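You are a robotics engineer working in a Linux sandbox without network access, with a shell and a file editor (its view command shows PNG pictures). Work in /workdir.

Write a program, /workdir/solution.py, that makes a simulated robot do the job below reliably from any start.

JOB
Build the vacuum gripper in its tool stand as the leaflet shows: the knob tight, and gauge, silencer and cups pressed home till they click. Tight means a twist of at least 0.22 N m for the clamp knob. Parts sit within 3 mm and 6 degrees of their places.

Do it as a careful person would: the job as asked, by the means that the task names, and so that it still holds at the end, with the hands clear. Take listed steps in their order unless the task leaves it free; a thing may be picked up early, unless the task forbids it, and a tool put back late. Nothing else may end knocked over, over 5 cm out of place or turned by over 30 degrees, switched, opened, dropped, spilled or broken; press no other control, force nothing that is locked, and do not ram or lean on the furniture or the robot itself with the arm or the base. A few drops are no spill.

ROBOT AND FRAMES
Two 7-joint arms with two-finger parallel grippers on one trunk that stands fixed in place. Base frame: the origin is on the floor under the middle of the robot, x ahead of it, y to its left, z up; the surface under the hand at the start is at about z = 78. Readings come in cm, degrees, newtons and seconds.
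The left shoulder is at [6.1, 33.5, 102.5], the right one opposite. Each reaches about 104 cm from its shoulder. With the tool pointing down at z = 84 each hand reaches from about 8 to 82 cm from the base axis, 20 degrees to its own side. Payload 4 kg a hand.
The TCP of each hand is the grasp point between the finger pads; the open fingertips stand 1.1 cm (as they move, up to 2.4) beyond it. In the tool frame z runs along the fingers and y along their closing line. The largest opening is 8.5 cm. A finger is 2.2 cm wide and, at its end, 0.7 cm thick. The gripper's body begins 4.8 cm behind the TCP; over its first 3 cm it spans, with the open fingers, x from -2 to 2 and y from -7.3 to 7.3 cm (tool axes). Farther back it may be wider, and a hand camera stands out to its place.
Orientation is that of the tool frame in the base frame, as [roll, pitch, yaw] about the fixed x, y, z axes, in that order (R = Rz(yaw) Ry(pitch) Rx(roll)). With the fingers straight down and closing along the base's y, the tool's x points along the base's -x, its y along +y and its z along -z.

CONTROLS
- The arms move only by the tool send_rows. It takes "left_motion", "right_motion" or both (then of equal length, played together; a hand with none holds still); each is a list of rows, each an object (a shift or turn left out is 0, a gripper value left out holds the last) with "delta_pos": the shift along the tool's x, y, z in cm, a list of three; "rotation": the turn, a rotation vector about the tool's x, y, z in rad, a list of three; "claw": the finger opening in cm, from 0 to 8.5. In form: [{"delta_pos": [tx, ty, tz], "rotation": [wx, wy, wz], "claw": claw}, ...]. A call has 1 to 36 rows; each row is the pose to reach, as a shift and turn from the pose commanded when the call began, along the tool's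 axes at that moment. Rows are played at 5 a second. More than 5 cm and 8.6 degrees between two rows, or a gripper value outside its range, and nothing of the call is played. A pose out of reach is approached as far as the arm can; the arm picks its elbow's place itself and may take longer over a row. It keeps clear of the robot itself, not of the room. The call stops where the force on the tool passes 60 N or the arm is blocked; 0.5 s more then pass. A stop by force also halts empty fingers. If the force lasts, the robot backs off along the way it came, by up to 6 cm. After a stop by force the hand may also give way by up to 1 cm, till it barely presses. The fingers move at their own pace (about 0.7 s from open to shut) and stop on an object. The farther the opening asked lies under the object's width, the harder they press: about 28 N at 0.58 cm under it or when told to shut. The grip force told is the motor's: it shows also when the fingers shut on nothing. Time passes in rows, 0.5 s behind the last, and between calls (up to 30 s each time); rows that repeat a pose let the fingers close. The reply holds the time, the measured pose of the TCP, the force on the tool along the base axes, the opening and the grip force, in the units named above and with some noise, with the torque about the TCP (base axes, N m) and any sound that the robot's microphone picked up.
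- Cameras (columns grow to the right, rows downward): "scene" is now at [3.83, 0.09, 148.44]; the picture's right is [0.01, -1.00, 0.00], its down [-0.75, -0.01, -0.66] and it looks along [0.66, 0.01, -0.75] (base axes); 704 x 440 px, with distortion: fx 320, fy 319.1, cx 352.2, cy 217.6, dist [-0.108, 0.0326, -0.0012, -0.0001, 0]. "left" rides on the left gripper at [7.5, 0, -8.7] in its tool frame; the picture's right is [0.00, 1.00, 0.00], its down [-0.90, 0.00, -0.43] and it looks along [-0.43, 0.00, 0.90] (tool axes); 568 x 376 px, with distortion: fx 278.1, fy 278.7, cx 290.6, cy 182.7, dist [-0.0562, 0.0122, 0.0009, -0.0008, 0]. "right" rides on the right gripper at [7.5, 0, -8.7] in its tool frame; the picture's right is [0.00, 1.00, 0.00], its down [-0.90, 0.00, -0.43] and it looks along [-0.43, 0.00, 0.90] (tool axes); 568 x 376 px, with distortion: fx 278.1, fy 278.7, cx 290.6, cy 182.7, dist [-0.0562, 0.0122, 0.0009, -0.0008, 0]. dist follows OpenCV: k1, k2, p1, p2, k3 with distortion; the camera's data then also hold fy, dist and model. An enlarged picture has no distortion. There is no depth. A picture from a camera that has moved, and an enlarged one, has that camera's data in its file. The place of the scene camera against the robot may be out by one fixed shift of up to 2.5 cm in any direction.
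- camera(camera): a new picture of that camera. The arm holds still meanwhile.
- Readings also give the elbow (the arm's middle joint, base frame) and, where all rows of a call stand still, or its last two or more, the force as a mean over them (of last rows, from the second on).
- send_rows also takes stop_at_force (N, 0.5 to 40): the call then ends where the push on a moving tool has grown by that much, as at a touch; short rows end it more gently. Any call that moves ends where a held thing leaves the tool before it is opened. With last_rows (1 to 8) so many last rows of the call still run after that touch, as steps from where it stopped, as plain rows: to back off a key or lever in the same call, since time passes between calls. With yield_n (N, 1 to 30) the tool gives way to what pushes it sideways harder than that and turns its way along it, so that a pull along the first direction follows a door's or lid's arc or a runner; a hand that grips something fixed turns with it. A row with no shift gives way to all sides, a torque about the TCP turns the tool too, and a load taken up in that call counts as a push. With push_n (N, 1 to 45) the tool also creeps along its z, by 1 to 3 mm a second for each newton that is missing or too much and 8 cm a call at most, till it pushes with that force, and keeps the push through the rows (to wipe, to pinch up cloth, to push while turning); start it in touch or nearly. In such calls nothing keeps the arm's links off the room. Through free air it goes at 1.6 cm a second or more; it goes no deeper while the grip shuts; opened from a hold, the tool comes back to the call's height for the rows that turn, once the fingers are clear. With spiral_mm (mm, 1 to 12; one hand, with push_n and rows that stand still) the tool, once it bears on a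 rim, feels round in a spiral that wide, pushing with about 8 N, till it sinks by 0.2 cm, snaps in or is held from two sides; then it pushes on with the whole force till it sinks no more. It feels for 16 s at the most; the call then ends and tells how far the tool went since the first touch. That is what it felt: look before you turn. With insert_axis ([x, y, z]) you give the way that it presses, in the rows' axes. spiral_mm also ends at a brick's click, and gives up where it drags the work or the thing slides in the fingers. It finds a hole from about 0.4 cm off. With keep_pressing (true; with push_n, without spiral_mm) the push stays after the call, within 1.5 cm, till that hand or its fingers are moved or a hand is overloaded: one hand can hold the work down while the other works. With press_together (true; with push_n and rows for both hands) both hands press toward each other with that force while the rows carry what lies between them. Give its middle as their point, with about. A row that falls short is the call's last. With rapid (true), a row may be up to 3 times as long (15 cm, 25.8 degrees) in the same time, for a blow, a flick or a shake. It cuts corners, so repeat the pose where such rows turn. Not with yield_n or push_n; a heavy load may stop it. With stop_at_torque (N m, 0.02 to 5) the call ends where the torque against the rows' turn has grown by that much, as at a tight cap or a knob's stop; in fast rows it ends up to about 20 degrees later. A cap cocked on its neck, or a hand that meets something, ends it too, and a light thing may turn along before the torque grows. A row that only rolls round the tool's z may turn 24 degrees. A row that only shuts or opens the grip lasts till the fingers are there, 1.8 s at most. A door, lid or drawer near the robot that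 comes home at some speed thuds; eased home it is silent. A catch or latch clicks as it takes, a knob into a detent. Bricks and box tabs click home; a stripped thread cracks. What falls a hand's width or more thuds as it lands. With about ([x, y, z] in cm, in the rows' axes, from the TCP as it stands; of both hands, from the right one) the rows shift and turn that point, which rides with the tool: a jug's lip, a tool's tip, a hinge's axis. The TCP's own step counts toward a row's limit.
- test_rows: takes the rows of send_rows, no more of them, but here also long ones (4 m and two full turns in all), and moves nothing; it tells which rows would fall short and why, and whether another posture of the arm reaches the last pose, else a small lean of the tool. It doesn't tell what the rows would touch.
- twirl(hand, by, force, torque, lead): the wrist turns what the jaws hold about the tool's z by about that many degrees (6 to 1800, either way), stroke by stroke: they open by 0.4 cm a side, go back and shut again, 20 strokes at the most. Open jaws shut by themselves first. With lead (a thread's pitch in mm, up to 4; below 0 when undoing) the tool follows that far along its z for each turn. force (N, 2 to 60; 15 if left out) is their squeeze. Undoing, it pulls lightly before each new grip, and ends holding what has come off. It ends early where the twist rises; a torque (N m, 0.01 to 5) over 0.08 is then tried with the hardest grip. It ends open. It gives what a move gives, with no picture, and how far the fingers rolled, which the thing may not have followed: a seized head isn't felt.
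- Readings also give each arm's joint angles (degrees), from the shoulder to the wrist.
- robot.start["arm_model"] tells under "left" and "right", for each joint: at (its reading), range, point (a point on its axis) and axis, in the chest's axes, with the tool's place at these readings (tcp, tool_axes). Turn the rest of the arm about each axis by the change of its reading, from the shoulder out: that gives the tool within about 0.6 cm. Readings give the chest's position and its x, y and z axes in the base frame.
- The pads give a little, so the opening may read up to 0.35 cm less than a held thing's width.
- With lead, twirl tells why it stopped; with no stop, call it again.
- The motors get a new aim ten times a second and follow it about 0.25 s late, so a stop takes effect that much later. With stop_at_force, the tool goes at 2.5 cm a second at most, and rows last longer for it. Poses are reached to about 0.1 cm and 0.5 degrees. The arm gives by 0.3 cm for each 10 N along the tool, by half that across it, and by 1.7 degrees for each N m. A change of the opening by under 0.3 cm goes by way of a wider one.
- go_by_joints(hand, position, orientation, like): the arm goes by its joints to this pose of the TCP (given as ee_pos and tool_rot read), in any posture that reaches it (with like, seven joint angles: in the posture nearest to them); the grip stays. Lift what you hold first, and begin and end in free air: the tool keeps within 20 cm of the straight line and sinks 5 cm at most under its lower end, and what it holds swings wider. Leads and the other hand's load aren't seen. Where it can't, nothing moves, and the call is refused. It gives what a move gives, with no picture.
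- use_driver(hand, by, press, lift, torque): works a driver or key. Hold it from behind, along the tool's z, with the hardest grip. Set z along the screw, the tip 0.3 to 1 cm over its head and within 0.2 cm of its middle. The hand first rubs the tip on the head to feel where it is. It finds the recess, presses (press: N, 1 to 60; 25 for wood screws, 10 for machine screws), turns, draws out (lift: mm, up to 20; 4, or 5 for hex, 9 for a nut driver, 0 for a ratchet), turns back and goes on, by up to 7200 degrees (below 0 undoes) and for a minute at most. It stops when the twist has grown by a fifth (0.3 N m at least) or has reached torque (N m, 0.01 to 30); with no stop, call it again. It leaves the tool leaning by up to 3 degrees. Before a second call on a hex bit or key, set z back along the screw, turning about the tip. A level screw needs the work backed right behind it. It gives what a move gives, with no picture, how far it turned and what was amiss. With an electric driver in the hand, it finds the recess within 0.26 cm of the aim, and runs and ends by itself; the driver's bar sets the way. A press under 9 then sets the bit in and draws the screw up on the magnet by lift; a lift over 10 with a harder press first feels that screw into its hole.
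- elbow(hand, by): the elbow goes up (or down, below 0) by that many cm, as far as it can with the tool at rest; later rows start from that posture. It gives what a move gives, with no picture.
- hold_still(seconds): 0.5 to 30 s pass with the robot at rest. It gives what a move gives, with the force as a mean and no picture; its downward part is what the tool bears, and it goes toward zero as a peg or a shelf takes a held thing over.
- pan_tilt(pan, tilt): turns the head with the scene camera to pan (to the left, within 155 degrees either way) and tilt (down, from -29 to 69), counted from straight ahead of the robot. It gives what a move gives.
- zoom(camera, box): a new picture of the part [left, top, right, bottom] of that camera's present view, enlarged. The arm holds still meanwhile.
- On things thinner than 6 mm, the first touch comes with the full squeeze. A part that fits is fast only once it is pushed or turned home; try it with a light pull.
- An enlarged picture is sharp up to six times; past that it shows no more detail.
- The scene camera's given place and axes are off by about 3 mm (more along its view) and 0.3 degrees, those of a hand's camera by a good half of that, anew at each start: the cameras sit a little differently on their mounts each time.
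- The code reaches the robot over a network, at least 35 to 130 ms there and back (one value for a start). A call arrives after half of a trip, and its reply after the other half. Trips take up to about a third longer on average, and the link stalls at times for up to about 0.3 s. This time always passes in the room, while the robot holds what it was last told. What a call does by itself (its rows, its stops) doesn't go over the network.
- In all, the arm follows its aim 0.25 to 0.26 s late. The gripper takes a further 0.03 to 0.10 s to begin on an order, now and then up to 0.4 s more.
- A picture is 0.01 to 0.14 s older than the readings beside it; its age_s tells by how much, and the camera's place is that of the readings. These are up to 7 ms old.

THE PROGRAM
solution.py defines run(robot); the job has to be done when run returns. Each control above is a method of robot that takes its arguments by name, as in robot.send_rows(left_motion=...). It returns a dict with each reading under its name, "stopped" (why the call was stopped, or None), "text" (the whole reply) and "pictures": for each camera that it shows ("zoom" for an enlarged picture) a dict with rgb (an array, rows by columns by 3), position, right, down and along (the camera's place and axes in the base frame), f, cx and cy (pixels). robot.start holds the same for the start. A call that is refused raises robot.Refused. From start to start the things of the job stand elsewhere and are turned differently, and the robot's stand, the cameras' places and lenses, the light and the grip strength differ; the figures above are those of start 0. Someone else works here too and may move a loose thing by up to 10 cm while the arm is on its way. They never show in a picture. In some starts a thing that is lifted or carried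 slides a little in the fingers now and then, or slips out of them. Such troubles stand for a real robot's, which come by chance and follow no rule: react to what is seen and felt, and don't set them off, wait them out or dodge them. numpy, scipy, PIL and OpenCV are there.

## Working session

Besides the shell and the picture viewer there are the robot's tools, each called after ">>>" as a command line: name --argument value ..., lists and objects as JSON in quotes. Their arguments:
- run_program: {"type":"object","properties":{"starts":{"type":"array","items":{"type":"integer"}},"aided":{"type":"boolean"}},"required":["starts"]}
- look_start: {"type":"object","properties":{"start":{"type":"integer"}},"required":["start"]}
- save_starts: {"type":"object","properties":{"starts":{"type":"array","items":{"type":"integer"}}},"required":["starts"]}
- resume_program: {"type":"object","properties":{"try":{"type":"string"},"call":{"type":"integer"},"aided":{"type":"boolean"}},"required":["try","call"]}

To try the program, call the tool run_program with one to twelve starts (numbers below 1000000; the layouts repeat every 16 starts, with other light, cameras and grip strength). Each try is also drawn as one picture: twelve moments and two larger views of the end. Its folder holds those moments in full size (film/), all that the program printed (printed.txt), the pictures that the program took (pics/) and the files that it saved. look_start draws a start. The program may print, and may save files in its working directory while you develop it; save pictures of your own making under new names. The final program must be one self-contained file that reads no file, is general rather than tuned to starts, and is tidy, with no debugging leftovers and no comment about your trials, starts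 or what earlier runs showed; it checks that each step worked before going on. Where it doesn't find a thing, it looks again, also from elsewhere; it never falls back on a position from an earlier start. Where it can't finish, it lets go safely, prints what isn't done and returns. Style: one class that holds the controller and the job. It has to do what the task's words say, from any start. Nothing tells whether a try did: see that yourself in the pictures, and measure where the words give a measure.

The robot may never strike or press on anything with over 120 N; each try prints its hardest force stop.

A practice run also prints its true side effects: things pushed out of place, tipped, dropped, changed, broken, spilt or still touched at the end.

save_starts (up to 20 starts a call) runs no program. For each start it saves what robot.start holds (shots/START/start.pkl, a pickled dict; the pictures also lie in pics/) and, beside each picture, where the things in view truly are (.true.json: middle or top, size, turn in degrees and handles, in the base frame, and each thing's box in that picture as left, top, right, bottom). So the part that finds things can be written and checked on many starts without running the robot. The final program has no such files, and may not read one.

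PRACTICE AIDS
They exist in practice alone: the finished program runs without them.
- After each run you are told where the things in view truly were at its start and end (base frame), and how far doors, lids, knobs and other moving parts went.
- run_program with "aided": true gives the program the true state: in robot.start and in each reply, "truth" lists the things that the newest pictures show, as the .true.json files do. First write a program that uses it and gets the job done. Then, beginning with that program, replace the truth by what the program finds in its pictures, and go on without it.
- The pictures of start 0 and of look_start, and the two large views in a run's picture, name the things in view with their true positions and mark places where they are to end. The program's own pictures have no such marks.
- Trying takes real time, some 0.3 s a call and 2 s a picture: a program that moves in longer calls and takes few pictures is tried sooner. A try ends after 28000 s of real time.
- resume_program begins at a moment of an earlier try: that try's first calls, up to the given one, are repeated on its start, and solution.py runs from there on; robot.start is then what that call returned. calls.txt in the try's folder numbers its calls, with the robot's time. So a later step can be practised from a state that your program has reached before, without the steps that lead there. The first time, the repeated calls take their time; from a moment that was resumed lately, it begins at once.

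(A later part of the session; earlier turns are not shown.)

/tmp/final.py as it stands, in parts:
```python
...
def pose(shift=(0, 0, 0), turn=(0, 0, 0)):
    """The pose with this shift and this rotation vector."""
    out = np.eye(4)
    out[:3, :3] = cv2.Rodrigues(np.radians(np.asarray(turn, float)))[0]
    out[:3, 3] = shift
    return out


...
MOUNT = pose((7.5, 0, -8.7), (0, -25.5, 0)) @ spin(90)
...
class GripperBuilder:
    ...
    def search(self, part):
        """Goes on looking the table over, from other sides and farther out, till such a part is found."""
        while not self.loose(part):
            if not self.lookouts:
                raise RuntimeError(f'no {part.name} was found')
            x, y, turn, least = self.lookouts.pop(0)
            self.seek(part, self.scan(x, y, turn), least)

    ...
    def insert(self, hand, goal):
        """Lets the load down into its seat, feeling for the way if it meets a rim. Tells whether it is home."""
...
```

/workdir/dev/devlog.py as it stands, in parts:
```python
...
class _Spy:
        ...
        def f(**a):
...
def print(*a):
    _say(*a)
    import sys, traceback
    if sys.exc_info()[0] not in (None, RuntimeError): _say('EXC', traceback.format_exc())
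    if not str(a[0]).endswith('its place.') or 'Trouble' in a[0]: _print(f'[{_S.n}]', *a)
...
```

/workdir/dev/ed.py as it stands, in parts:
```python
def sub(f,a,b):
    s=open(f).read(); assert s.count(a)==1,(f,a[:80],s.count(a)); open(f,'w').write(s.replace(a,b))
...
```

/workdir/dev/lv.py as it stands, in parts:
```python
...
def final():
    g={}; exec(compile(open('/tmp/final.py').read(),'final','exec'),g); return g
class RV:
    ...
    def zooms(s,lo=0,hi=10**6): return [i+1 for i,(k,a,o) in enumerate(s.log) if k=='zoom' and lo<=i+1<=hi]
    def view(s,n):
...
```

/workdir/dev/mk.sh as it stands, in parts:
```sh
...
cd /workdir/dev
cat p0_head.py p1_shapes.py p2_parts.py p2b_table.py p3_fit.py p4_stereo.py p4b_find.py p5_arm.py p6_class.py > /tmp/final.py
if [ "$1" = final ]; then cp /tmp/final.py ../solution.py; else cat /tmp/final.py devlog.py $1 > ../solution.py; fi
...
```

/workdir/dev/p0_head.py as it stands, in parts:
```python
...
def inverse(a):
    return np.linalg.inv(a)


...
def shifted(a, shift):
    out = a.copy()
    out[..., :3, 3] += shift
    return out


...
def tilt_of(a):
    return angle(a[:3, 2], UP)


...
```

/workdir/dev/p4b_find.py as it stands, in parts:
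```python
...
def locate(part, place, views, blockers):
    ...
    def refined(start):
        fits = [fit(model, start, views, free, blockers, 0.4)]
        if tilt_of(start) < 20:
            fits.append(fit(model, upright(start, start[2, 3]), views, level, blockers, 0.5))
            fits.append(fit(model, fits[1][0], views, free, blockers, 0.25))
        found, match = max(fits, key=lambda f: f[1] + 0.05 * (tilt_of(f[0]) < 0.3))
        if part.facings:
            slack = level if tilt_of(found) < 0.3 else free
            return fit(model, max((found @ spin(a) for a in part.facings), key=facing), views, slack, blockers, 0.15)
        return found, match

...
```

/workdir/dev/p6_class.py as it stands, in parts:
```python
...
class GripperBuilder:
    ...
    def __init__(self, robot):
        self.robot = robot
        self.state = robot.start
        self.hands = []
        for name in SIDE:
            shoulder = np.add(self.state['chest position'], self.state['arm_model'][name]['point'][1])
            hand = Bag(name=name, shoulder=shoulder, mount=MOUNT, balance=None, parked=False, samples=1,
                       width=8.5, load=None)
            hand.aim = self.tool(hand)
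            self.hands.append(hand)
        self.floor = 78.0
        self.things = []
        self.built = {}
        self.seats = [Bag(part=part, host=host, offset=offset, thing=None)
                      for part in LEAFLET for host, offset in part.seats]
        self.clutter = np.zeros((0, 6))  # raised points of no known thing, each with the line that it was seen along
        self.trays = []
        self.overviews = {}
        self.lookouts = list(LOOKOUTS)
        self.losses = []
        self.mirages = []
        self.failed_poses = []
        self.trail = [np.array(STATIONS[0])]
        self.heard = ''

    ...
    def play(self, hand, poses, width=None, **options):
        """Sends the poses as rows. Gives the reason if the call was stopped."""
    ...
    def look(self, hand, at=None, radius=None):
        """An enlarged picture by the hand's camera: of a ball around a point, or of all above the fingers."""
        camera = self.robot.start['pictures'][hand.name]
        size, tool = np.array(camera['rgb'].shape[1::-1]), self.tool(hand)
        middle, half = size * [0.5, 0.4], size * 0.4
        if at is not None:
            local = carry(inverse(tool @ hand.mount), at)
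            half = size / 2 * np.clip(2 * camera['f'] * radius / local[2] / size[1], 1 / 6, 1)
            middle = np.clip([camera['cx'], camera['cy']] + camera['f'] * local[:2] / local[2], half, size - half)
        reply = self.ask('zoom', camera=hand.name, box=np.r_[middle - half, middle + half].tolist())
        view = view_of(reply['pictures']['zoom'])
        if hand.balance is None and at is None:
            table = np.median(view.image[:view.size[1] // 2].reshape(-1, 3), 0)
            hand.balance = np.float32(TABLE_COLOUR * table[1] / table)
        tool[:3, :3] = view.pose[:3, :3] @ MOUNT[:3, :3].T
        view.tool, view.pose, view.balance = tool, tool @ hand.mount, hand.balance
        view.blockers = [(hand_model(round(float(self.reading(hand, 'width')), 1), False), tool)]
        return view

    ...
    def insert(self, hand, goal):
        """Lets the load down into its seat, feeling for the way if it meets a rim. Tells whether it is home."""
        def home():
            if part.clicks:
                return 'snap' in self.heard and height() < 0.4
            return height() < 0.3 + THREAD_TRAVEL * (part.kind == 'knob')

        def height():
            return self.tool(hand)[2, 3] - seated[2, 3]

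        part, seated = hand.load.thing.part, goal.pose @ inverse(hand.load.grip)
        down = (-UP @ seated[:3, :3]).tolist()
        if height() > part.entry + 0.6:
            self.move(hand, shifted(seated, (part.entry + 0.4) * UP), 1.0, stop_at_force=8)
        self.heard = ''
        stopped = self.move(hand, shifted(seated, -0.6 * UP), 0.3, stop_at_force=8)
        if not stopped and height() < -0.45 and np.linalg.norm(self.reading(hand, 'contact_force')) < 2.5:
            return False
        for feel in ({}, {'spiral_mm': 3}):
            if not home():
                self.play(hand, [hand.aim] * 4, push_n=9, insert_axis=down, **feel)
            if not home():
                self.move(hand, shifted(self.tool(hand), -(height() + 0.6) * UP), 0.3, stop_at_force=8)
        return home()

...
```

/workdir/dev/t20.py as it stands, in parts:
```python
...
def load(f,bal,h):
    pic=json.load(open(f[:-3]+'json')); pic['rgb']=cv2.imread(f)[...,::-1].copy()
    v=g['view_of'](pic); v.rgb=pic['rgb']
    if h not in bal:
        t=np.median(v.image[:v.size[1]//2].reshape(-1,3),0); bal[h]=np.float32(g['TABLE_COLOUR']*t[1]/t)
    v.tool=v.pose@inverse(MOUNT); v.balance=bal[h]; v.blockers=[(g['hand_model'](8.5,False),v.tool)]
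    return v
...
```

```bash
cd /workdir/dev; cat > t44.py <<'E'
import sys; sys.path.insert(0,'/workdir/dev')
from lv import *
np.set_printoptions(suppress=True,precision=3,linewidth=200)
g=final(); M=g['MOUNT']
for d in sorted(glob.glob('/workdir/runs/02[4-6]_*')):
    start,log=pickle.load(open(d+'/log.pkl','rb')); st=start; res={'left':[],'right':[]}
    def off(p,st,h):
        R=Rotation.from_matrix(np.c_[p['right'],p['down'],p['along']]).as_matrix()@M[:3,:3].T
        dr=(Rotation.from_matrix(R)*Rotation.from_euler('xyz',st[h+'_tool_rot'],degrees=True).inv()).as_rotvec(degrees=True)
        return np.r_[np.array(p['position'])-R@M[:3,3]-st[h+'_ee_pos'],dr]
    for n,(k,a,o) in enumerate(log,1):
        if isinstance(o,dict) and 'left_ee_pos' in o: st=o
        if k=='zoom': res[a['camera']].append(np.r_[n,off(o['pictures']['zoom'],st,a['camera']),st[a['camera']+'_joint angles'][3]])
    for h in res:
        A=np.array(res[h]); med=np.median(A[:,1:7],0); e=np.linalg.norm(A[:,1:4]-med[:3],axis=1)
        print(d[-3:],h,'start',off(start['pictures'][h],start,h)[:3],'med',med[:3],'p50 %.3f p90 %.3f'%(np.median(e),np.percentile(e,90)),[(int(a[0]),round(x,2),int(a[7])) for a,x in zip(A.tolist(),e.tolist()) if x>0.04][:8])
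E
python3 t44.py
```

```text
159 left start [-0.125 -0.079  0.104] med [-0.103 -0.093  0.105] p50 0.033 p90 0.058 [(9, 0.06, 72), (44, 0.06, 45), (47, 0.04, 47), (50, 0.05, 45), (56, 0.04, 105), (65, 0.06, 62), (70, 0.05, 38), (124, 0.05, 95)]
159 right start [ 0.095  0.006 -0.057] med [ 0.085 -0.008 -0.068] p50 0.030 p90 0.047 [(15, 0.04, 82), (22, 0.05, 47), (95, 0.05, 67), (97, 0.04, 62), (224, 0.05, 34), (231, 0.05, 48), (236, 0.05, 73), (255, 0.05, 67)]
161 left start [ 0.038 -0.116  0.117] med [ 0.045 -0.108  0.084] p50 0.031 p90 0.043 [(7, 0.06, 70), (48, 0.06, 60), (63, 0.04, 77), (72, 0.04, 38), (77, 0.04, 93), (116, 0.07, 62), (121, 0.04, 57)]
161 right start [ 0.043  0.052 -0.049] med [ 0.045  0.048 -0.042] p50 0.029 p90 0.043 [(15, 0.04, 94), (19, 0.04, 68), (96, 0.06, 67), (235, 0.04, 34), (349, 0.05, 60), (377, 0.04, 85), (403, 0.04, 66), (411, 0.05, 95)]
173 left start [-0.12   0.103  0.091] med [-0.088  0.1    0.097] p50 0.030 p90 0.047 [(5, 0.05, 84), (64, 0.05, 48), (104, 0.04, 105), (109, 0.04, 77), (111, 0.05, 67), (113, 0.04, 62), (118, 0.04, 39), (123, 0.06, 94)]
173 right start [-0.048 -0.084 -0.057] med [-0.033 -0.085 -0.058] p50 0.029 p90 0.052 [(35, 0.04, 75), (45, 0.04, 35), (55, 0.05, 22), (83, 0.05, 80), (92, 0.04, 45), (133, 0.04, 111), (140, 0.04, 77), (142, 0.06, 67)]
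174 left start [-0.147  0.03   0.104] med [-0.146  0.031  0.105] p50 0.028 p90 0.041 [(69, 0.05, 62), (126, 0.04, 82), (141, 0.05, 68), (154, 0.04, 60), (174, 0.04, 67), (195, 0.05, 62), (211, 0.04, 59), (260, 0.06, 48)]
174 right start [ 0.047 -0.067 -0.053] med [ 0.028 -0.076 -0.066] p50 0.027 p90 0.038 [(51, 0.04, 27), (97, 0.05, 77), (345, 0.04, 79), (383, 0.05, 95)]
160 left start [ 0.15  -0.021  0.101] med [ 0.129 -0.015  0.101] p50 0.032 p90 0.048 [(9, 0.04, 72), (44, 0.04, 22), (54, 0.04, 111), (56, 0.04, 104), (58, 0.05, 104), (65, 0.05, 62), (70, 0.04, 38), (72, 0.06, 35)]
160 right start [-0.039  0.086 -0.088] med [-0.061  0.074 -0.078] p50 0.026 p90 0.045 [(28, 0.05, 34), (204, 0.04, 108), (243, 0.05, 68), (248, 0.05, 81), (255, 0.05, 80), (298, 0.06, 80), (317, 0.05, 89)]
162 left start [-0.077 -0.163  0.093] med [-0.059 -0.136  0.103] p50 0.033 p90 0.053 [(5, 0.05, 85), (9, 0.05, 72), (66, 0.06, 62), (73, 0.06, 35), (80, 0.06, 83), (104, 0.05, 76), (106, 0.05, 62), (156, 0.05, 59)]
162 right start [ 0.096  0.014 -0.104] med [ 0.093  0.012 -0.068] p50 0.029 p90 0.053 [(86, 0.05, 111), (98, 0.07, 62), (312, 0.04, 30), (314, 0.05, 29), (317, 0.05, 46), (328, 0.05, 36), (333, 0.05, 44), (338, 0.06, 44)]
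163 left start [-0.093 -0.09   0.096] med [-0.064 -0.084  0.078] p50 0.029 p90 0.054 [(7, 0.05, 70), (56, 0.06, 105), (75, 0.06, 94), (79, 0.04, 83), (104, 0.06, 37), (120, 0.04, 37), (138, 0.05, 32), (153, 0.04, 36)]
163 right start [ 0.072 -0.004 -0.009] med [ 0.07  -0.014 -0.043] p50 0.029 p90 0.042 [(19, 0.05, 47), (215, 0.04, 54), (229, 0.04, 41), (251, 0.04, 40), (293, 0.11, 48), (296, 0.04, 66), (355, 0.06, 22), (369, 0.05, 64)]
169 left start [-0.065  0.138  0.096] med [-0.04   0.114  0.095] p50 0.030 p90 0.046 [(16, 0.04, 39), (22, 0.05, 38), (56, 0.04, 105), (58, 0.04, 105), (103, 0.05, 30), (105, 0.05, 20), (121, 0.05, 16), (180, 0.05, 44)]
169 right start [-0.056 -0.027 -0.045] med [-0.057 -0.062 -0.063] p50 0.030 p90 0.042 [(35, 0.04, 50), (296, 0.06, 53), (304, 0.04, 87), (409, 0.05, 32), (480, 0.05, 52)]
164 left start [0.017 0.154 0.126] med [0.041 0.132 0.094] p50 0.028 p90 0.050 [(9, 0.05, 71), (44, 0.05, 21), (50, 0.04, 22), (54, 0.04, 21), (61, 0.06, 77), (120, 0.07, 38), (122, 0.04, 34), (154, 0.04, 28)]
164 right start [-0.074 -0.019 -0.084] med [-0.072  0.001 -0.066] p50 0.028 p90 0.046 [(19, 0.04, 39), (139, 0.04, 105), (145, 0.06, 66), (147, 0.04, 62), (276, 0.04, 57), (297, 0.04, 26), (304, 0.04, 22), (307, 0.04, 59)]
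165 left start [ 0.102 -0.037  0.092] med [ 0.109 -0.032  0.099] p50 0.030 p90 0.045 [(39, 0.04, 80), (42, 0.05, 46), (55, 0.04, 111), (73, 0.05, 36), (151, 0.04, 47), (233, 0.05, 48), (248, 0.08, 55)]
165 right start [-0.022  0.104 -0.043] med [-0.008  0.082 -0.054] p50 0.029 p90 0.047 [(22, 0.04, 52), (97, 0.04, 63), (102, 0.05, 94), (119, 0.07, 34), (207, 0.06, 113), (352, 0.05, 57), (372, 0.07, 21), (377, 0.06, 36)]
166 left start [ 0.068 -0.051  0.07 ] med [ 0.087 -0.042  0.081] p50 0.030 p90 0.043 [(64, 0.05, 77), (74, 0.04, 39), (79, 0.04, 94), (148, 0.04, 63), (152, 0.07, 20), (172, 0.04, 35), (192, 0.04, 29), (205, 0.04, 108)]
166 right start [-0.023  0.059 -0.041] med [-0.021  0.063 -0.042] p50 0.029 p90 0.051 [(5, 0.05, 84), (47, 0.05, 39), (91, 0.05, 105), (93, 0.05, 105), (97, 0.06, 77), (101, 0.04, 62), (106, 0.07, 80), (255, 0.05, 24)]
176 left start [0.056 0.134 0.087] med [0.065 0.112 0.103] p50 0.028 p90 0.046 [(39, 0.05, 22), (45, 0.04, 18), (56, 0.06, 104), (70, 0.06, 34), (116, 0.05, 51), (118, 0.04, 51), (158, 0.04, 30)]
176 right start [-0.092 -0.023 -0.063] med [-0.081  0.006 -0.062] p50 0.030 p90 0.049 [(85, 0.04, 104), (92, 0.05, 67), (94, 0.05, 62), (183, 0.05, 30), (194, 0.06, 105), (227, 0.05, 62), (240, 0.05, 33), (282, 0.04, 62)]
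```

```bash
cd /workdir/dev; cat > t45.py <<'E'
import os; os.environ['OMP_NUM_THREADS']='1'
import sys; sys.path.insert(0,'/workdir/dev')
from lv import *
from multiprocessing import Pool
np.set_printoptions(suppress=True,precision=3,linewidth=200)
g=final(); M=g['MOUNT']
def job(d):
    r=RV(g,os.path.basename(d)); st=r.start; offs={}; hand={}
    for n,(k,a,o) in enumerate(r.log,1):
        if isinstance(o,dict) and 'left_ee_pos' in o: st=o
        if k=='zoom':
            p=o['pictures']['zoom']; h=a['camera']
            R=Rotation.from_matrix(np.c_[p['right'],p['down'],p['along']]).as_matrix()@M[:3,:3].T
            offs[n]=np.array(p['position'])-R@M[:3,3]-st[h+'_ee_pos']; hand[n]=h
    med={h:np.median([offs[n] for n in offs if hand[n]==h],0) for h in ('left','right')}
    out=[]
    for l in r.txt:
        m=re.search(r'\[(\d+) .*locate (\w+) \[([^\]]*)\] y(\S+) t(\S+)',l)
        if m and m[2] in ('cup','gauge','knob','sleeve','silencer'):
            at=np.array([float(x) for x in m[3].split()]); z=at[2]-r.floor
            if z<0.8 and float(m[5])<0.4:
                n=int(m[1]); ns=r.zooms(n-3,n); vs=[r.view(k) for k in ns]; base=[v.pose.copy() for v in vs]; row=[]
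                for w in (0,0.5,1):
                    for v,b,k in zip(vs,base,ns): v.pose=g['shifted'](b,w*(offs[k]-med[hand[k]]))
                    p,mt=g['fit'](g['MODELS'][m[2]],g['pose'](at,(0,0,float(m[4]))),vs,(1,1,0.5,0.01,0.01,8),[],0.15)
                    row+=[p[2,3]-r.floor-(0.4 if z>0.26 else 0),mt]
                out.append((m[2],row))
    return out
with Pool(2) as P: R=sum(P.map(job,sorted(glob.glob('/workdir/runs/02[3-6]_*'))),[])
for k in ('cup','gauge','knob','sleeve','silencer'):
    A=np.array([r for kk,r in R if kk==k]); print(k,len(A),'mean',A.mean(0),'std',A.std(0)[::2])
E
time python3 t45.py
```

```text
cup 56 mean [0.068 0.915 0.072 0.923 0.077 0.915] std [0.062 0.052 0.057]
gauge 17 mean [0.021 0.985 0.017 0.989 0.019 0.982] std [0.042 0.043 0.053]
knob 24 mean [0.08  0.926 0.083 0.925 0.092 0.912] std [0.055 0.054 0.068]
sleeve 60 mean [0.074 0.949 0.085 0.952 0.094 0.945] std [0.069 0.057 0.06 ]
silencer 10 mean [0.097 0.815 0.113 0.832 0.112 0.816] std [0.049 0.055 0.056]
real	0m18.762s
user	0m32.303s
sys	0m0.926s
```

```bash
cd /workdir/dev; sed -i "s#02\[0-6\]_#02[1-6]_#" t46.py; time python3 t46.py 2>&1 | tail -50
```

```text
multiprocessing.pool.RemoteTraceback: 
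"""
Traceback (most recent call last):
  File "/workdir/dev/t46.py", line 8, in job
    r=RV(g,os.path.basename(d)); out=[]
  File "/workdir/dev/lv.py", line 13, in __init__
    line=[l for l in s.txt if ' calib True' in l][0]
         ~~~~~~~~~~~~~~~~~~~~~~~~~~~~~~~~~~~~~~~~^^^
IndexError: list index out of range
"""

The above exception was the direct cause of the following exception:

Traceback (most recent call last):
  File "/workdir/dev/t46.py", line 19, in <module>
    with Pool(2) as P: R=sum(P.map(job,sorted(glob.glob('/workdir/runs/02[1-6]_*/dev.txt'.replace('/dev.txt','')))),[])
                             ~~~~~^^^^^^^^^^^^^^^^^^^^^^^^^^^^^^^^^^^^^^^^^^^^^^^^^^^^^^^^^^^^^^^^^^^^^^^^^^^^^^^^^
IndexError: list index out of range
real	0m30.617s
user	0m53.928s
sys	0m1.407s
```

```bash
cd /workdir/dev; sed -i "s#02\[1-6\]_#02[2-6]_#" t46.py; time python3 t46.py 2>&1 | tail -50
```

```text
150 353 sleeve logged t2.0 flat 0.78 z0.48 free 0.82 t2.0 z0.48
150 372 sleeve logged t1.8 flat 0.68 z0.50 free 0.75 t1.8 z0.47
151 237 silencer logged t0.0 flat 0.82 z-0.09 free 0.87 t1.1 z-0.09
152 283 silencer logged t1.6 flat 0.79 z0.51 free 0.87 t1.6 z0.48
153 108 flange logged t6.5 flat 0.66 z0.26 free 0.73 t3.3 z0.21
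155 255 silencer logged t0.0 flat 0.79 z0.44 free 0.85 t1.0 z0.42
157 326 silencer logged t1.0 flat 0.83 z0.14 free 0.85 t1.0 z0.09
159 416 cup logged t9.0 flat 0.75 z0.30 free 0.99 t9.0 z0.23
161 240 silencer logged t2.0 flat 0.64 z0.10 free 0.87 t1.9 z0.05
161 441 cup logged t9.3 flat 0.73 z0.29 free 0.95 t9.3 z0.26
173 261 gauge logged t5.2 flat 0.45 z-1.66 free 0.48 t9.3 z-1.68
174 262 silencer logged t0.7 flat 0.84 z0.52 free 0.95 t0.8 z0.51
162 236 silencer logged t1.3 flat 0.72 z-0.05 free 0.83 t1.3 z-0.02
162 403 cup logged t8.1 flat 0.62 z0.24 free 0.75 t6.8 z0.27
169 105 flange logged t6.4 flat 0.70 z0.23 free 0.84 t4.6 z0.11
169 314 silencer logged t0.0 flat 0.83 z0.08 free 0.86 t1.2 z0.05
164 288 silencer logged t1.7 flat 0.82 z0.42 free 0.89 t1.5 z0.38
165 480 cup logged t8.8 flat 0.54 z0.34 free 0.53 t1.2 z0.38
166 425 cup logged t5.3 flat 0.85 z0.24 free 0.92 t5.3 z0.29
176 391 cup logged t8.8 flat 0.54 z0.32 free 0.55 t1.7 z0.36
176 412 cup logged t2.6 flat 0.74 z0.47 free 0.80 t2.7 z0.50
real	0m29.428s
user	0m52.299s
sys	0m1.182s
```

```bash
cd /workdir/dev; grep -h "locate flange" ../runs/023_start153/dev.txt ../runs/025_start169/dev.txt; cat ed.py; mkdir -p old/ctx8a; cp p*.py devlog.py old/ctx8a/; python3 - <<'E'
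import sys; sys.path.insert(0,'/workdir/dev')
from ed import *
sub('p4b_find.py',"key=lambda f: f[1] + 0.05 * (tilt_of(f[0]) < 0.3))","key=lambda f: f[1] + 0.11 * (tilt_of(f[0]) < 0.3))")
sub('p6_class.py',"""        for feel in ({}, {'spiral_mm': 3}):
            if not home():
                self.play(hand, [hand.aim] * 4, push_n=9, insert_axis=down, **feel)
""","""        for second in (False, True):
            feel = {'spiral_mm': 3} if second and (height() > 0.6 or not part.clicks) else {}
            if not home():
                self.play(hand, [hand.aim] * 4, push_n=9, insert_axis=down, **feel)
""")
sub('p6_class.py',"""        tool[:3, :3] = view.pose[:3, :3] @ MOUNT[:3, :3].T
""","""        pictured = view.pose @ inverse(MOUNT)
        hand.offsets.append(pictured[:3, 3] - tool[:3, 3])
        tool = shifted(pictured, -(hand.offsets[-1] + np.median(hand.offsets, 0)) / 2)
""")
sub('p6_class.py',"""            hand = Bag(name=name, shoulder=shoulder, mount=MOUNT, balance=None, parked=False, samples=1,
                       width=8.5, load=None)""","""            hand = Bag(name=name, shoulder=shoulder, mount=MOUNT, balance=None, offsets=[], parked=False,
                       samples=1, width=8.5, load=None)""")
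sub('p6_class.py',"""        \"\"\"An enlarged picture by the hand's camera: of a ball around a point, or of all above the fingers.\"\"\"
""","""        \"\"\"An enlarged picture by the hand's camera: of a ball around a point, or of all above the fingers.
        The tool's place in it is the mean of the last reading and of what the camera's own data give.\"\"\"
""")
E
./mk.sh; cat p0_head.py p5_arm.py
```

```text
[108 230s]   locate flange [79.77 31.07 78.19] y20.7 t6.5 moved [-0.54 -0.12  0.15] m0.88 c0.98
[123 254s]   locate flange [69.73  9.81 78.65] y87.4 t0.2 moved [ 0.03 -0.01 -0.13] m0.97 c0.92
[105 235s]   locate flange [79.74 31.02 78.09] y21.1 t6.4 moved [-0.47 -0.08 -0.01] m0.95 c0.99
[121 261s]   locate flange [69.69  9.73 78.67] y-92.4 t0.1 moved [ 0.01  0.   -0.12] m1.00 c0.99
def sub(f,a,b):
    s=open(f).read(); assert s.count(a)==1,(f,a[:80],s.count(a)); open(f,'w').write(s.replace(a,b))
def cut(f,a,b,new):
    """replace from marker a up to (not including) marker b"""
    s=open(f).read(); assert s.count(a)==1,(f,a,s.count(a)); i=s.index(a); j=s.index(b,i+1) if b else len(s); open(f,'w').write(s[:i]+new+s[j:])
1827 ../solution.py
"""Builds the vacuum gripper in its tool stand, step by step as the leaflet shows.

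Lengths are in cm, angles in degrees, and poses are 4 x 4 matrices. Every part has a small solid
model. The models serve to find the parts in the hand cameras' pictures, to measure them to a
fraction of a millimetre, and to keep the hands clear of them.
"""
from functools import lru_cache
from types import SimpleNamespace as Bag

import cv2
import numpy as np
from scipy.optimize import least_squares
from scipy.spatial import ConvexHull, cKDTree
from scipy.spatial.transform import Rotation

# --------------------------------------------------------------------------------------- poses

UP = np.array([0.0, 0.0, 1.0])


def pose(shift=(0, 0, 0), turn=(0, 0, 0)):
    """The pose with this shift and this rotation vector."""
    out = np.eye(4)
    out[:3, :3] = cv2.Rodrigues(np.radians(np.asarray(turn, float)))[0]
    out[:3, 3] = shift
    return out


def inverse(a):
    return np.linalg.inv(a)


def carry(a, points):
    return np.asarray(points, float) @ a[:3, :3].T + a[:3, 3]


def shifted(a, shift):
    out = a.copy()
    out[..., :3, 3] += shift
    return out


def turn_of(a):
    return Rotation.from_matrix(a[:3, :3]).as_rotvec(degrees=True)


def unit(v):
    return v / np.maximum(np.linalg.norm(v, axis=-1, keepdims=True), 1e-9)


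def angle(u, v):
    return float(np.degrees(np.arccos(np.clip(unit(u) @ unit(v), -1, 1))))


def wrap(degrees):
    return (degrees + 180) % 360 - 180


def swing(u, v):
    """The shortest turn that brings direction u to direction v."""
    axis = np.cross(u, v)
    return pose(turn=unit(axis if np.linalg.norm(axis) > 1e-9 else np.array([1.0, 0, 0])) * angle(u, v))


def heading(a):
    return float(np.degrees(np.arctan2(a[1, 0], a[0, 0])))


def spin(degrees):
    return pose(turn=(0, 0, degrees))


def tilt_of(a):
    return angle(a[:3, 2], UP)


def upright(a, z):
    """The pose stood straight at height z."""
    return pose((*a[:2, 3], z), (0, 0, heading(swing(a[:3, 2], UP) @ a)))


def ramp(x):
    return np.maximum(x, 0)


# ----------------------------------------------------------------------------------------- arms

DOWN = np.diag([-1.0, 1.0, -1.0, 1.0])
SIDE = {'left': 1, 'right': -1}
UPPER_ARM, FOREARM, WRIST = 42.1, 31.5, 31.0
LONGEST_SPAN, MOST_BEND, LEAST_DROOP = 72.7, 112, 16
MOST_ACROSS = 24  # how far a hand may go past the robot's middle while the other one is parked
PLAY = 0.9  # how much wider than a part the fingers are opened


def hand_pose(at, yaw, lean=(0, 0, 0)):
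    """A tool pose from its place, its yaw when pointing down (0: camera toward the robot) and its lean."""
    return pose(at, lean) @ spin(yaw) @ DOWN


def hand_terms(tool):
    """The reverse of hand_pose, as one vector: place, yaw, lean."""
    lean = swing(-UP, tool[:3, 2])
    return np.r_[tool[:3, 3], heading(inverse(lean) @ tool @ DOWN), turn_of(lean)]


def between(a, b, step=4.5, laps=0):
    """Poses from a (left out) to b; laps adds so many whole turns of the wrist."""
    start, change = hand_terms(a), hand_terms(b) - hand_terms(a)
    change[3] = wrap(change[3]) + 360 * laps
    count = int(max(np.linalg.norm(change[:3]) / step, np.hypot(change[3], np.linalg.norm(change[4:])) / 7.8)) + 1
    return [hand_pose(t[:3], t[3], t[4:]) for t in start + np.outer(np.arange(1, count + 1) / count, change)]


def rows_of(origin, poses):
    """The poses as rows for the robot, with turns that go on past half a circle."""
    rows, last = [], np.zeros(3)
    for step in inverse(origin) @ np.array(poses):
        turn = turn_of(step)
        last = min((turn, turn - 360 * unit(turn)), key=lambda t: np.linalg.norm(t - last))
        rows.append({'delta_pos': step[:3, 3].tolist(), 'rotation': np.radians(last).tolist()})
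    return rows


def bearing(hand, at):
    """The direction of the point as seen from the hand's shoulder."""
    return float(np.degrees(np.arctan2(at[1] - hand.shoulder[1], at[0] - hand.shoulder[0])))


def posture(hand, tools):
    """The arm for these tool poses with its elbow at the highest: the span from shoulder to wrist, the
    normal of the arm's plane, the wrist's bend, the part of it in that plane, and the last joint's angle."""
    tools = np.asarray(tools)
    axis, across = tools[..., :3, 2], tools[..., :3, 1]
    wrist = tools[..., :3, 3] - WRIST * axis - hand.shoulder
    span, normal = np.linalg.norm(wrist, axis=-1), unit(np.cross(UP, wrist))
    cosine = np.clip((span ** 2 + FOREARM ** 2 - UPPER_ARM ** 2) / (2 * span * FOREARM), -1, 1)[..., None]
    forearm = unit(wrist) * cosine + np.cross(normal, unit(wrist)) * np.sqrt(1 - cosine ** 2)
    hinge = np.cross(forearm, axis)
    roll = np.arctan2(SIDE[hand.name] * (np.cross(hinge, across) * axis).sum(-1), (hinge * across).sum(-1))
    return Bag(span=span, normal=normal, bend=np.degrees(np.arccos((forearm * axis).sum(-1).clip(-1, 1))),
               droop=np.degrees(np.arcsin((hinge * normal).sum(-1).clip(-1, 1))), roll=wrap(np.degrees(roll) + 180))


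def within_reach(hand, tool, pivot=None):
    """The tool pose, leaned about the pivot as far as the arm's length and the wrist's range ask."""
    pivot = pose(tool[:3, 3] if pivot is None else pivot)
    inward = pivot @ pose(turn=-0.5 * unit(np.cross(UP, pivot[:3, 3] - hand.shoulder))) @ inverse(pivot)
    for _ in range(100):
        arm = posture(hand, tool)
        if arm.span > LONGEST_SPAN or arm.bend > MOST_BEND:
            tool = inward @ tool
        elif arm.droop < LEAST_DROOP:
            tool = inverse(inward) @ tool
        else:
            break
    return tool


def gap(model, place, points, limit):
    """How far the nearest of the points is from the model, up to the limit."""
    box = carry(place, model.corners)
    near = points[((points > box.min(0) - limit) & (points < box.max(0) + limit)).all(1)]
    return distance(model, carry(inverse(place), near)).min(initial=limit)


def strain(hand, tools, rise):
    """How awkward these tool poses are for the arm; infinite unless it can also lift the tool by rise."""
    arm, wrists = posture(hand, tools), tools[..., :3, 3] - WRIST * tools[..., :3, 2]
    lean = np.degrees(np.arccos(np.clip(-tools[..., 2, 2], -1, 1)))
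    across = np.maximum(-SIDE[hand.name] * tools[..., 1, 3], -SIDE[hand.name] * wrists[..., 1])
    cost = (0.1 * lean + 0.004 * lean ** 2 + 0.7 * ramp(arm.span - 69) + 0.08 * ramp(np.abs(arm.roll) - 120)
            + 0.2 * ramp(arm.bend - 94) + 0.3 * ramp(32 - arm.droop) + 0.5 * ramp(across - 14))
    span = np.linalg.norm(wrists + rise * UP - hand.shoulder, axis=-1)
    possible = (span < LONGEST_SPAN) & (arm.bend < MOST_BEND) & (arm.droop > LEAST_DROOP) & (across < MOST_ACROSS)
    return np.where(possible & (np.abs(arm.roll) < 158) & (lean < 56), cost, np.inf)


def lowest(tools, width):
    """The height of the lowest fingertip corner at these tool poses."""
    tips = corners((-1.12, 1.12), (-width / 2 - 1.2, width / 2 + 1.2), (fingertip(width),))
    return (tools[..., 2, :3] @ tips.T).min(-1) + tools[..., 2, 3]


def grasps(thing):
    """All the ways to take the thing where it lies: the tool's pose, the thing's pose in the tool once the
    fingers are shut, the hold and a cost. On flat faces the fingers may come down a little askew."""
    found, support = [], carry(thing.pose, thing.model.corners)[:, 2].min()
    tilt = tilt_of(thing.pose)
    downhill = np.degrees(np.arctan2(thing.pose[2, 1], thing.pose[2, 0])) if tilt > 20 else 0
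    for way in thing.part.holds:
        is_round = way.spins is ANY_TURN
        for pitch in range(-175, 180, 5):
            if abs(abs(pitch) - tilt) > 56:
                continue
            own = pose(way.at, (0, pitch, 0)) @ DOWN @ pose((way.aside, 0, way.depth - fingertip(way.width)))
            own = shifted(own, ramp(0.2 - lowest(own, way.width)) * (abs(pitch) < 60) * UP)
            for turn in way.spins:
                about = pose(way.at) @ spin(turn + downhill * is_round) @ inverse(pose(way.at))
                for roll in (0, -5, 5, -10, 10) if way.final and not is_round else (0,):
                    askew = pose(way.at) @ pose(turn=(roll, 0, 0)) @ inverse(pose(way.at))
                    tool = thing.pose @ askew @ about @ own
                    tool = shifted(tool, ramp(support + 0.2 - lowest(tool, way.width)) * UP)
                    grip = inverse(tool) @ thing.pose @ askew
                    cost = way.cost + 0.7 * abs(roll)
                    found.append(Bag(thing=thing, hold=way, tool=tool, grip=grip, cost=cost, crowding=None))
    return found
```

>>> run_program --starts '[167,168,170,171]'

```text
start 167: the program ran to its end; ended at 899 s after 416 calls; force stops 0; side effects: none; picture: runs/027_start167/film.png
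truly, at the start (base frame, cm): tool stand middle [64.7, -1.7, 78.8], turned -103.0 degrees; tool flange middle [77.4, 13.6, 81.4], turned 61.0 degrees; ejector block middle [52.1, 30.5, 79.9], turned -91.0 degrees; black cross arm middle [66.5, 25.6, 80.5], turned -91.0 degrees; orange cross arm middle [58.1, 24.2, 80.5], turned 86.0 degrees; spacer sleeve middle [75.7, -21.8, 78.9], turned -89.0 degrees; spacer sleeve middle [77.8, -13.1, 78.9], turned 176.0 degrees; spacer sleeve middle [51.8, -38.4, 79.3], turned 15.0 degrees; spacer sleeve middle [51.7, -23.1, 79.3], turned 8.0 degrees; clamp knob middle [53.6, -11.1, 78.9], turned -169.0 degrees; vacuum gauge middle [68.3, -34.3, 80.4], turned -11.0 degrees; bronze silencer middle [76.1, -2.1, 80.1], turned 108.0 degrees; suction cup middle [49.7, 3.3, 79.3], turned 17.0 degrees; suction cup middle [66.0, -17.9, 79.7], turned 98.0 degrees; suction cup middle [53.8, -30.2, 79.7], turned 43.0 degrees; suction cup middle [58.1, -21.9, 79.7], turned -131.0 degrees
truly, at the end (base frame, cm): tool stand middle [64.7, -1.7, 78.8], turned -103.0 degrees; tool flange middle [64.7, -1.7, 82.2], turned 77.0 degrees; ejector block middle [64.8, -1.7, 81.7], turned -103.0 degrees; black cross arm middle [64.7, -1.7, 84.7], turned 121.0 degrees; orange cross arm middle [64.7, -1.7, 84.7], turned -149.0 degrees; spacer sleeve middle [68.5, -7.8, 84.9], turned -87.0 degrees; spacer sleeve middle [70.9, 2.0, 84.9], turned -168.0 degrees; spacer sleeve middle [58.6, -5.4, 84.9], turned 46.0 degrees; spacer sleeve middle [61.1, 4.4, 84.9], turned 26.0 degrees; clamp knob middle [64.7, -1.7, 84.9], turned 124.0 degrees; vacuum gauge middle [66.0, 3.8, 83.6], turned -104.0 degrees; bronze silencer middle [63.5, -7.1, 83.7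], turned 95.0 degrees; suction cup middle [61.0, 4.5, 87.2], turned -58.0 degrees; suction cup middle [70.9, 2.0, 87.2], turned -140.0 degrees; suction cup middle [68.5, -7.9, 87.2], turned -136.0 degrees; suction cup middle [58.6, -5.4, 87.2], turned -160.0 degrees
[416] The vacuum gripper is built.
real 951 cpu 173 MB 268

start 168: the program ran to its end; ended at 992 s after 454 calls; force stops 0; side effects: none; picture: runs/027_start168/film.png
truly, at the start (base frame, cm): tool stand middle [58.9, 1.6, 78.8], turned 25.0 degrees; tool flange middle [54.8, 17.3, 81.8], turned -90.0 degrees; ejector block middle [55.1, 29.8, 79.9], turned -110.0 degrees; black cross arm middle [68.3, 26.5, 80.5], turned -90.0 degrees; orange cross arm middle [61.6, 26.5, 80.5], turned -90.0 degrees; spacer sleeve middle [62.2, -29.3, 79.3], turned -149.0 degrees; spacer sleeve middle [48.2, -10.0, 78.9], turned -51.0 degrees; spacer sleeve middle [50.6, -42.1, 79.3], turned 91.0 degrees; spacer sleeve middle [60.9, -34.3, 79.3], turned 98.0 degrees; clamp knob middle [74.5, 3.7, 79.0], turned 176.0 degrees; vacuum gauge middle [67.0, -22.4, 80.4], turned 103.0 degrees; bronze silencer middle [57.1, -29.2, 80.5], turned 103.0 degrees; suction cup middle [64.3, -12.4, 79.3], turned 128.0 degrees; suction cup middle [78.5, -20.0, 79.3], turned -42.0 degrees; suction cup middle [66.1, -34.8, 79.7], turned -127.0 degrees; suction cup middle [71.2, -29.2, 79.7], turned 101.0 degrees
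truly, at the end (base frame, cm): tool stand middle [58.9, 1.6, 78.8], turned 25.0 degrees; tool flange middle [59.0, 1.6, 82.2], turned 24.0 degrees; ejector block middle [58.9, 1.6, 81.7], turned 24.0 degrees; black cross arm middle [58.9, 1.6, 84.7], turned -113.0 degrees; orange cross arm middle [58.9, 1.6, 84.7], turned -21.0 degrees; spacer sleeve middle [52.2, 4.2, 84.9], turned -168.0 degrees; spacer sleeve middle [65.6, -1.0, 84.9], turned -31.0 degrees; spacer sleeve middle [61.7, 8.3, 84.9], turned 39.0 degrees; spacer sleeve middle [56.1, -5.0, 84.9], turned 165.0 degrees; clamp knob middle [59.0, 1.6, 84.9], turned -75.0 degrees; vacuum gauge middle [53.8, -0.6, 83.6], turned 26.0 degrees; bronze silencer middle [64.1, 3.8, 83.7], turned 98.0 degrees; suction cup middle [52.2, 4.3, 87.2], turned 108.0 degrees; suction cup middle [65.6, -1.0, 87.2], turned -33.0 degrees; suction cup middle [56.1, -5.0, 87.2], turned -44.0 degrees; suction cup middle [61.7, 8.3, 87.2], turned 153.0 degrees
[155] Trouble: the hand was stopped above the black cross arm.
[454] The vacuum gripper is built.
real 1089 cpu 224 MB 258

start 170: the program ran to its end; ended at 997 s after 462 calls; force stops 0; side effects: none; picture: runs/027_start170/film.png
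truly, at the start (base frame, cm): tool stand middle [69.0, 6.4, 78.8], turned 98.0 degrees; tool flange middle [47.9, 15.2, 81.4], turned 43.0 degrees; ejector block middle [58.8, 36.1, 79.9], turned -90.0 degrees; black cross arm middle [73.3, 31.5, 80.5], turned -90.0 degrees; orange cross arm middle [66.6, 31.5, 80.5], turned -90.0 degrees; spacer sleeve middle [76.3, -26.3, 79.3], turned 150.0 degrees; spacer sleeve middle [51.3, -12.4, 78.9], turned 134.0 degrees; spacer sleeve middle [60.6, -34.6, 79.3], turned -149.0 degrees; spacer sleeve middle [52.9, -29.1, 78.9], turned -47.0 degrees; clamp knob middle [57.7, 0.1, 78.9], turned 33.0 degrees; vacuum gauge middle [68.5, -24.5, 80.4], turned 119.0 degrees; bronze silencer middle [62.8, -16.6, 80.5], turned -26.0 degrees; suction cup middle [64.9, -6.9, 79.3], turned -41.0 degrees; suction cup middle [54.9, -7.3, 79.3], turned -169.0 degrees; suction cup middle [73.0, -15.3, 79.7], turned 42.0 degrees; suction cup middle [61.1, -27.3, 79.7], turned -168.0 degrees
truly, at the end (base frame, cm): tool stand middle [69.0, 6.4, 78.8], turned 98.0 degrees; tool flange middle [69.0, 6.4, 82.2], turned 99.0 degrees; ejector block middle [69.0, 6.4, 81.7], turned 98.0 degrees; black cross arm middle [69.0, 6.4, 84.7], turned 144.0 degrees; orange cross arm middle [69.0, 6.4, 84.7], turned -127.0 degrees; spacer sleeve middle [74.9, 2.2, 84.9], turned 172.0 degrees; spacer sleeve middle [63.2, 10.7, 84.9], turned 175.0 degrees; spacer sleeve middle [64.7, 0.6, 84.9], turned -156.0 degrees; spacer sleeve middle [73.4, 12.2, 84.9], turned 111.0 degrees; clamp knob middle [69.0, 6.4, 84.9], turned 7.0 degrees; vacuum gauge middle [69.9, 0.9, 83.6], turned 97.0 degrees; bronze silencer middle [68.2, 12.0, 83.7], turned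 38.0 degrees; suction cup middle [64.7, 0.6, 87.2], turned -77.0 degrees; suction cup middle [63.2, 10.6, 87.2], turned -99.0 degrees; suction cup middle [73.3, 12.1, 87.2], turned 21.0 degrees; suction cup middle [74.8, 2.2, 87.2], turned 170.0 degrees
[462] The vacuum gripper is built.
real 1025 cpu 187 MB 259

start 171: the program ran to its end; ended at 1017 s after 438 calls; force stops 0; side effects: none; picture: runs/027_start171/film.png
truly, at the start (base frame, cm): tool stand middle [56.3, 6.8, 78.8], turned 74.0 degrees; tool flange middle [69.8, 14.0, 81.4], turned 177.0 degrees; ejector block middle [49.8, 40.6, 79.9], turned -90.0 degrees; black cross arm middle [74.8, 31.8, 80.1], turned -90.0 degrees; orange cross arm middle [57.6, 36.0, 80.5], turned -90.0 degrees; spacer sleeve middle [46.9, -5.7, 78.9], turned -146.0 degrees; spacer sleeve middle [61.4, -9.4, 79.3], turned -70.0 degrees; spacer sleeve middle [57.7, -5.5, 78.9], turned 145.0 degrees; spacer sleeve middle [56.7, -21.3, 79.3], turned -146.0 degrees; clamp knob middle [76.5, -2.0, 78.9], turned -177.0 degrees; vacuum gauge middle [67.9, -26.4, 80.4], turned -70.0 degrees; bronze silencer middle [61.2, -17.4, 80.5], turned -91.0 degrees; suction cup middle [55.5, -12.2, 79.7], turned -25.0 degrees; suction cup middle [70.8, -8.4, 79.7], turned 13.0 degrees; suction cup middle [52.2, -24.5, 79.7], turned -167.0 degrees; suction cup middle [63.1, -33.1, 79.7], turned 174.0 degrees
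truly, at the end (base frame, cm): tool stand middle [56.3, 6.8, 78.8], turned 74.0 degrees; tool flange middle [56.2, 6.8, 82.2], turned -105.0 degrees; ejector block middle [56.3, 6.8, 81.7], turned 74.0 degrees; black cross arm middle [56.3, 6.8, 84.7], turned 119.0 degrees; orange cross arm middle [56.2, 6.9, 84.7], turned 29.0 degrees; spacer sleeve middle [52.8, 13.2, 84.9], turned -85.0 degrees; spacer sleeve middle [49.9, 3.4, 84.9], turned 76.0 degrees; spacer sleeve middle [62.6, 10.3, 84.9], turned -36.0 degrees; spacer sleeve middle [59.8, 0.5, 84.9], turned 121.0 degrees; clamp knob middle [56.2, 6.8, 84.9], turned -127.0 degrees; vacuum gauge middle [54.7, 1.4, 83.6], turned 74.0 degrees; bronze silencer middle [57.8, 12.2, 83.7], turned 119.0 degrees; suction cup middle [52.8, 13.1, 87.2], turned 79.0 degrees; suction cup middle [62.6, 10.3, 87.2], turned 11.0 degrees; suction cup middle [59.7, 0.5, 87.2], turned 161.0 degrees; suction cup middle [49.9, 3.4, 87.2], turned -112.0 degrees
[438] The vacuum gripper is built.
real 1116 cpu 254 MB 249
```

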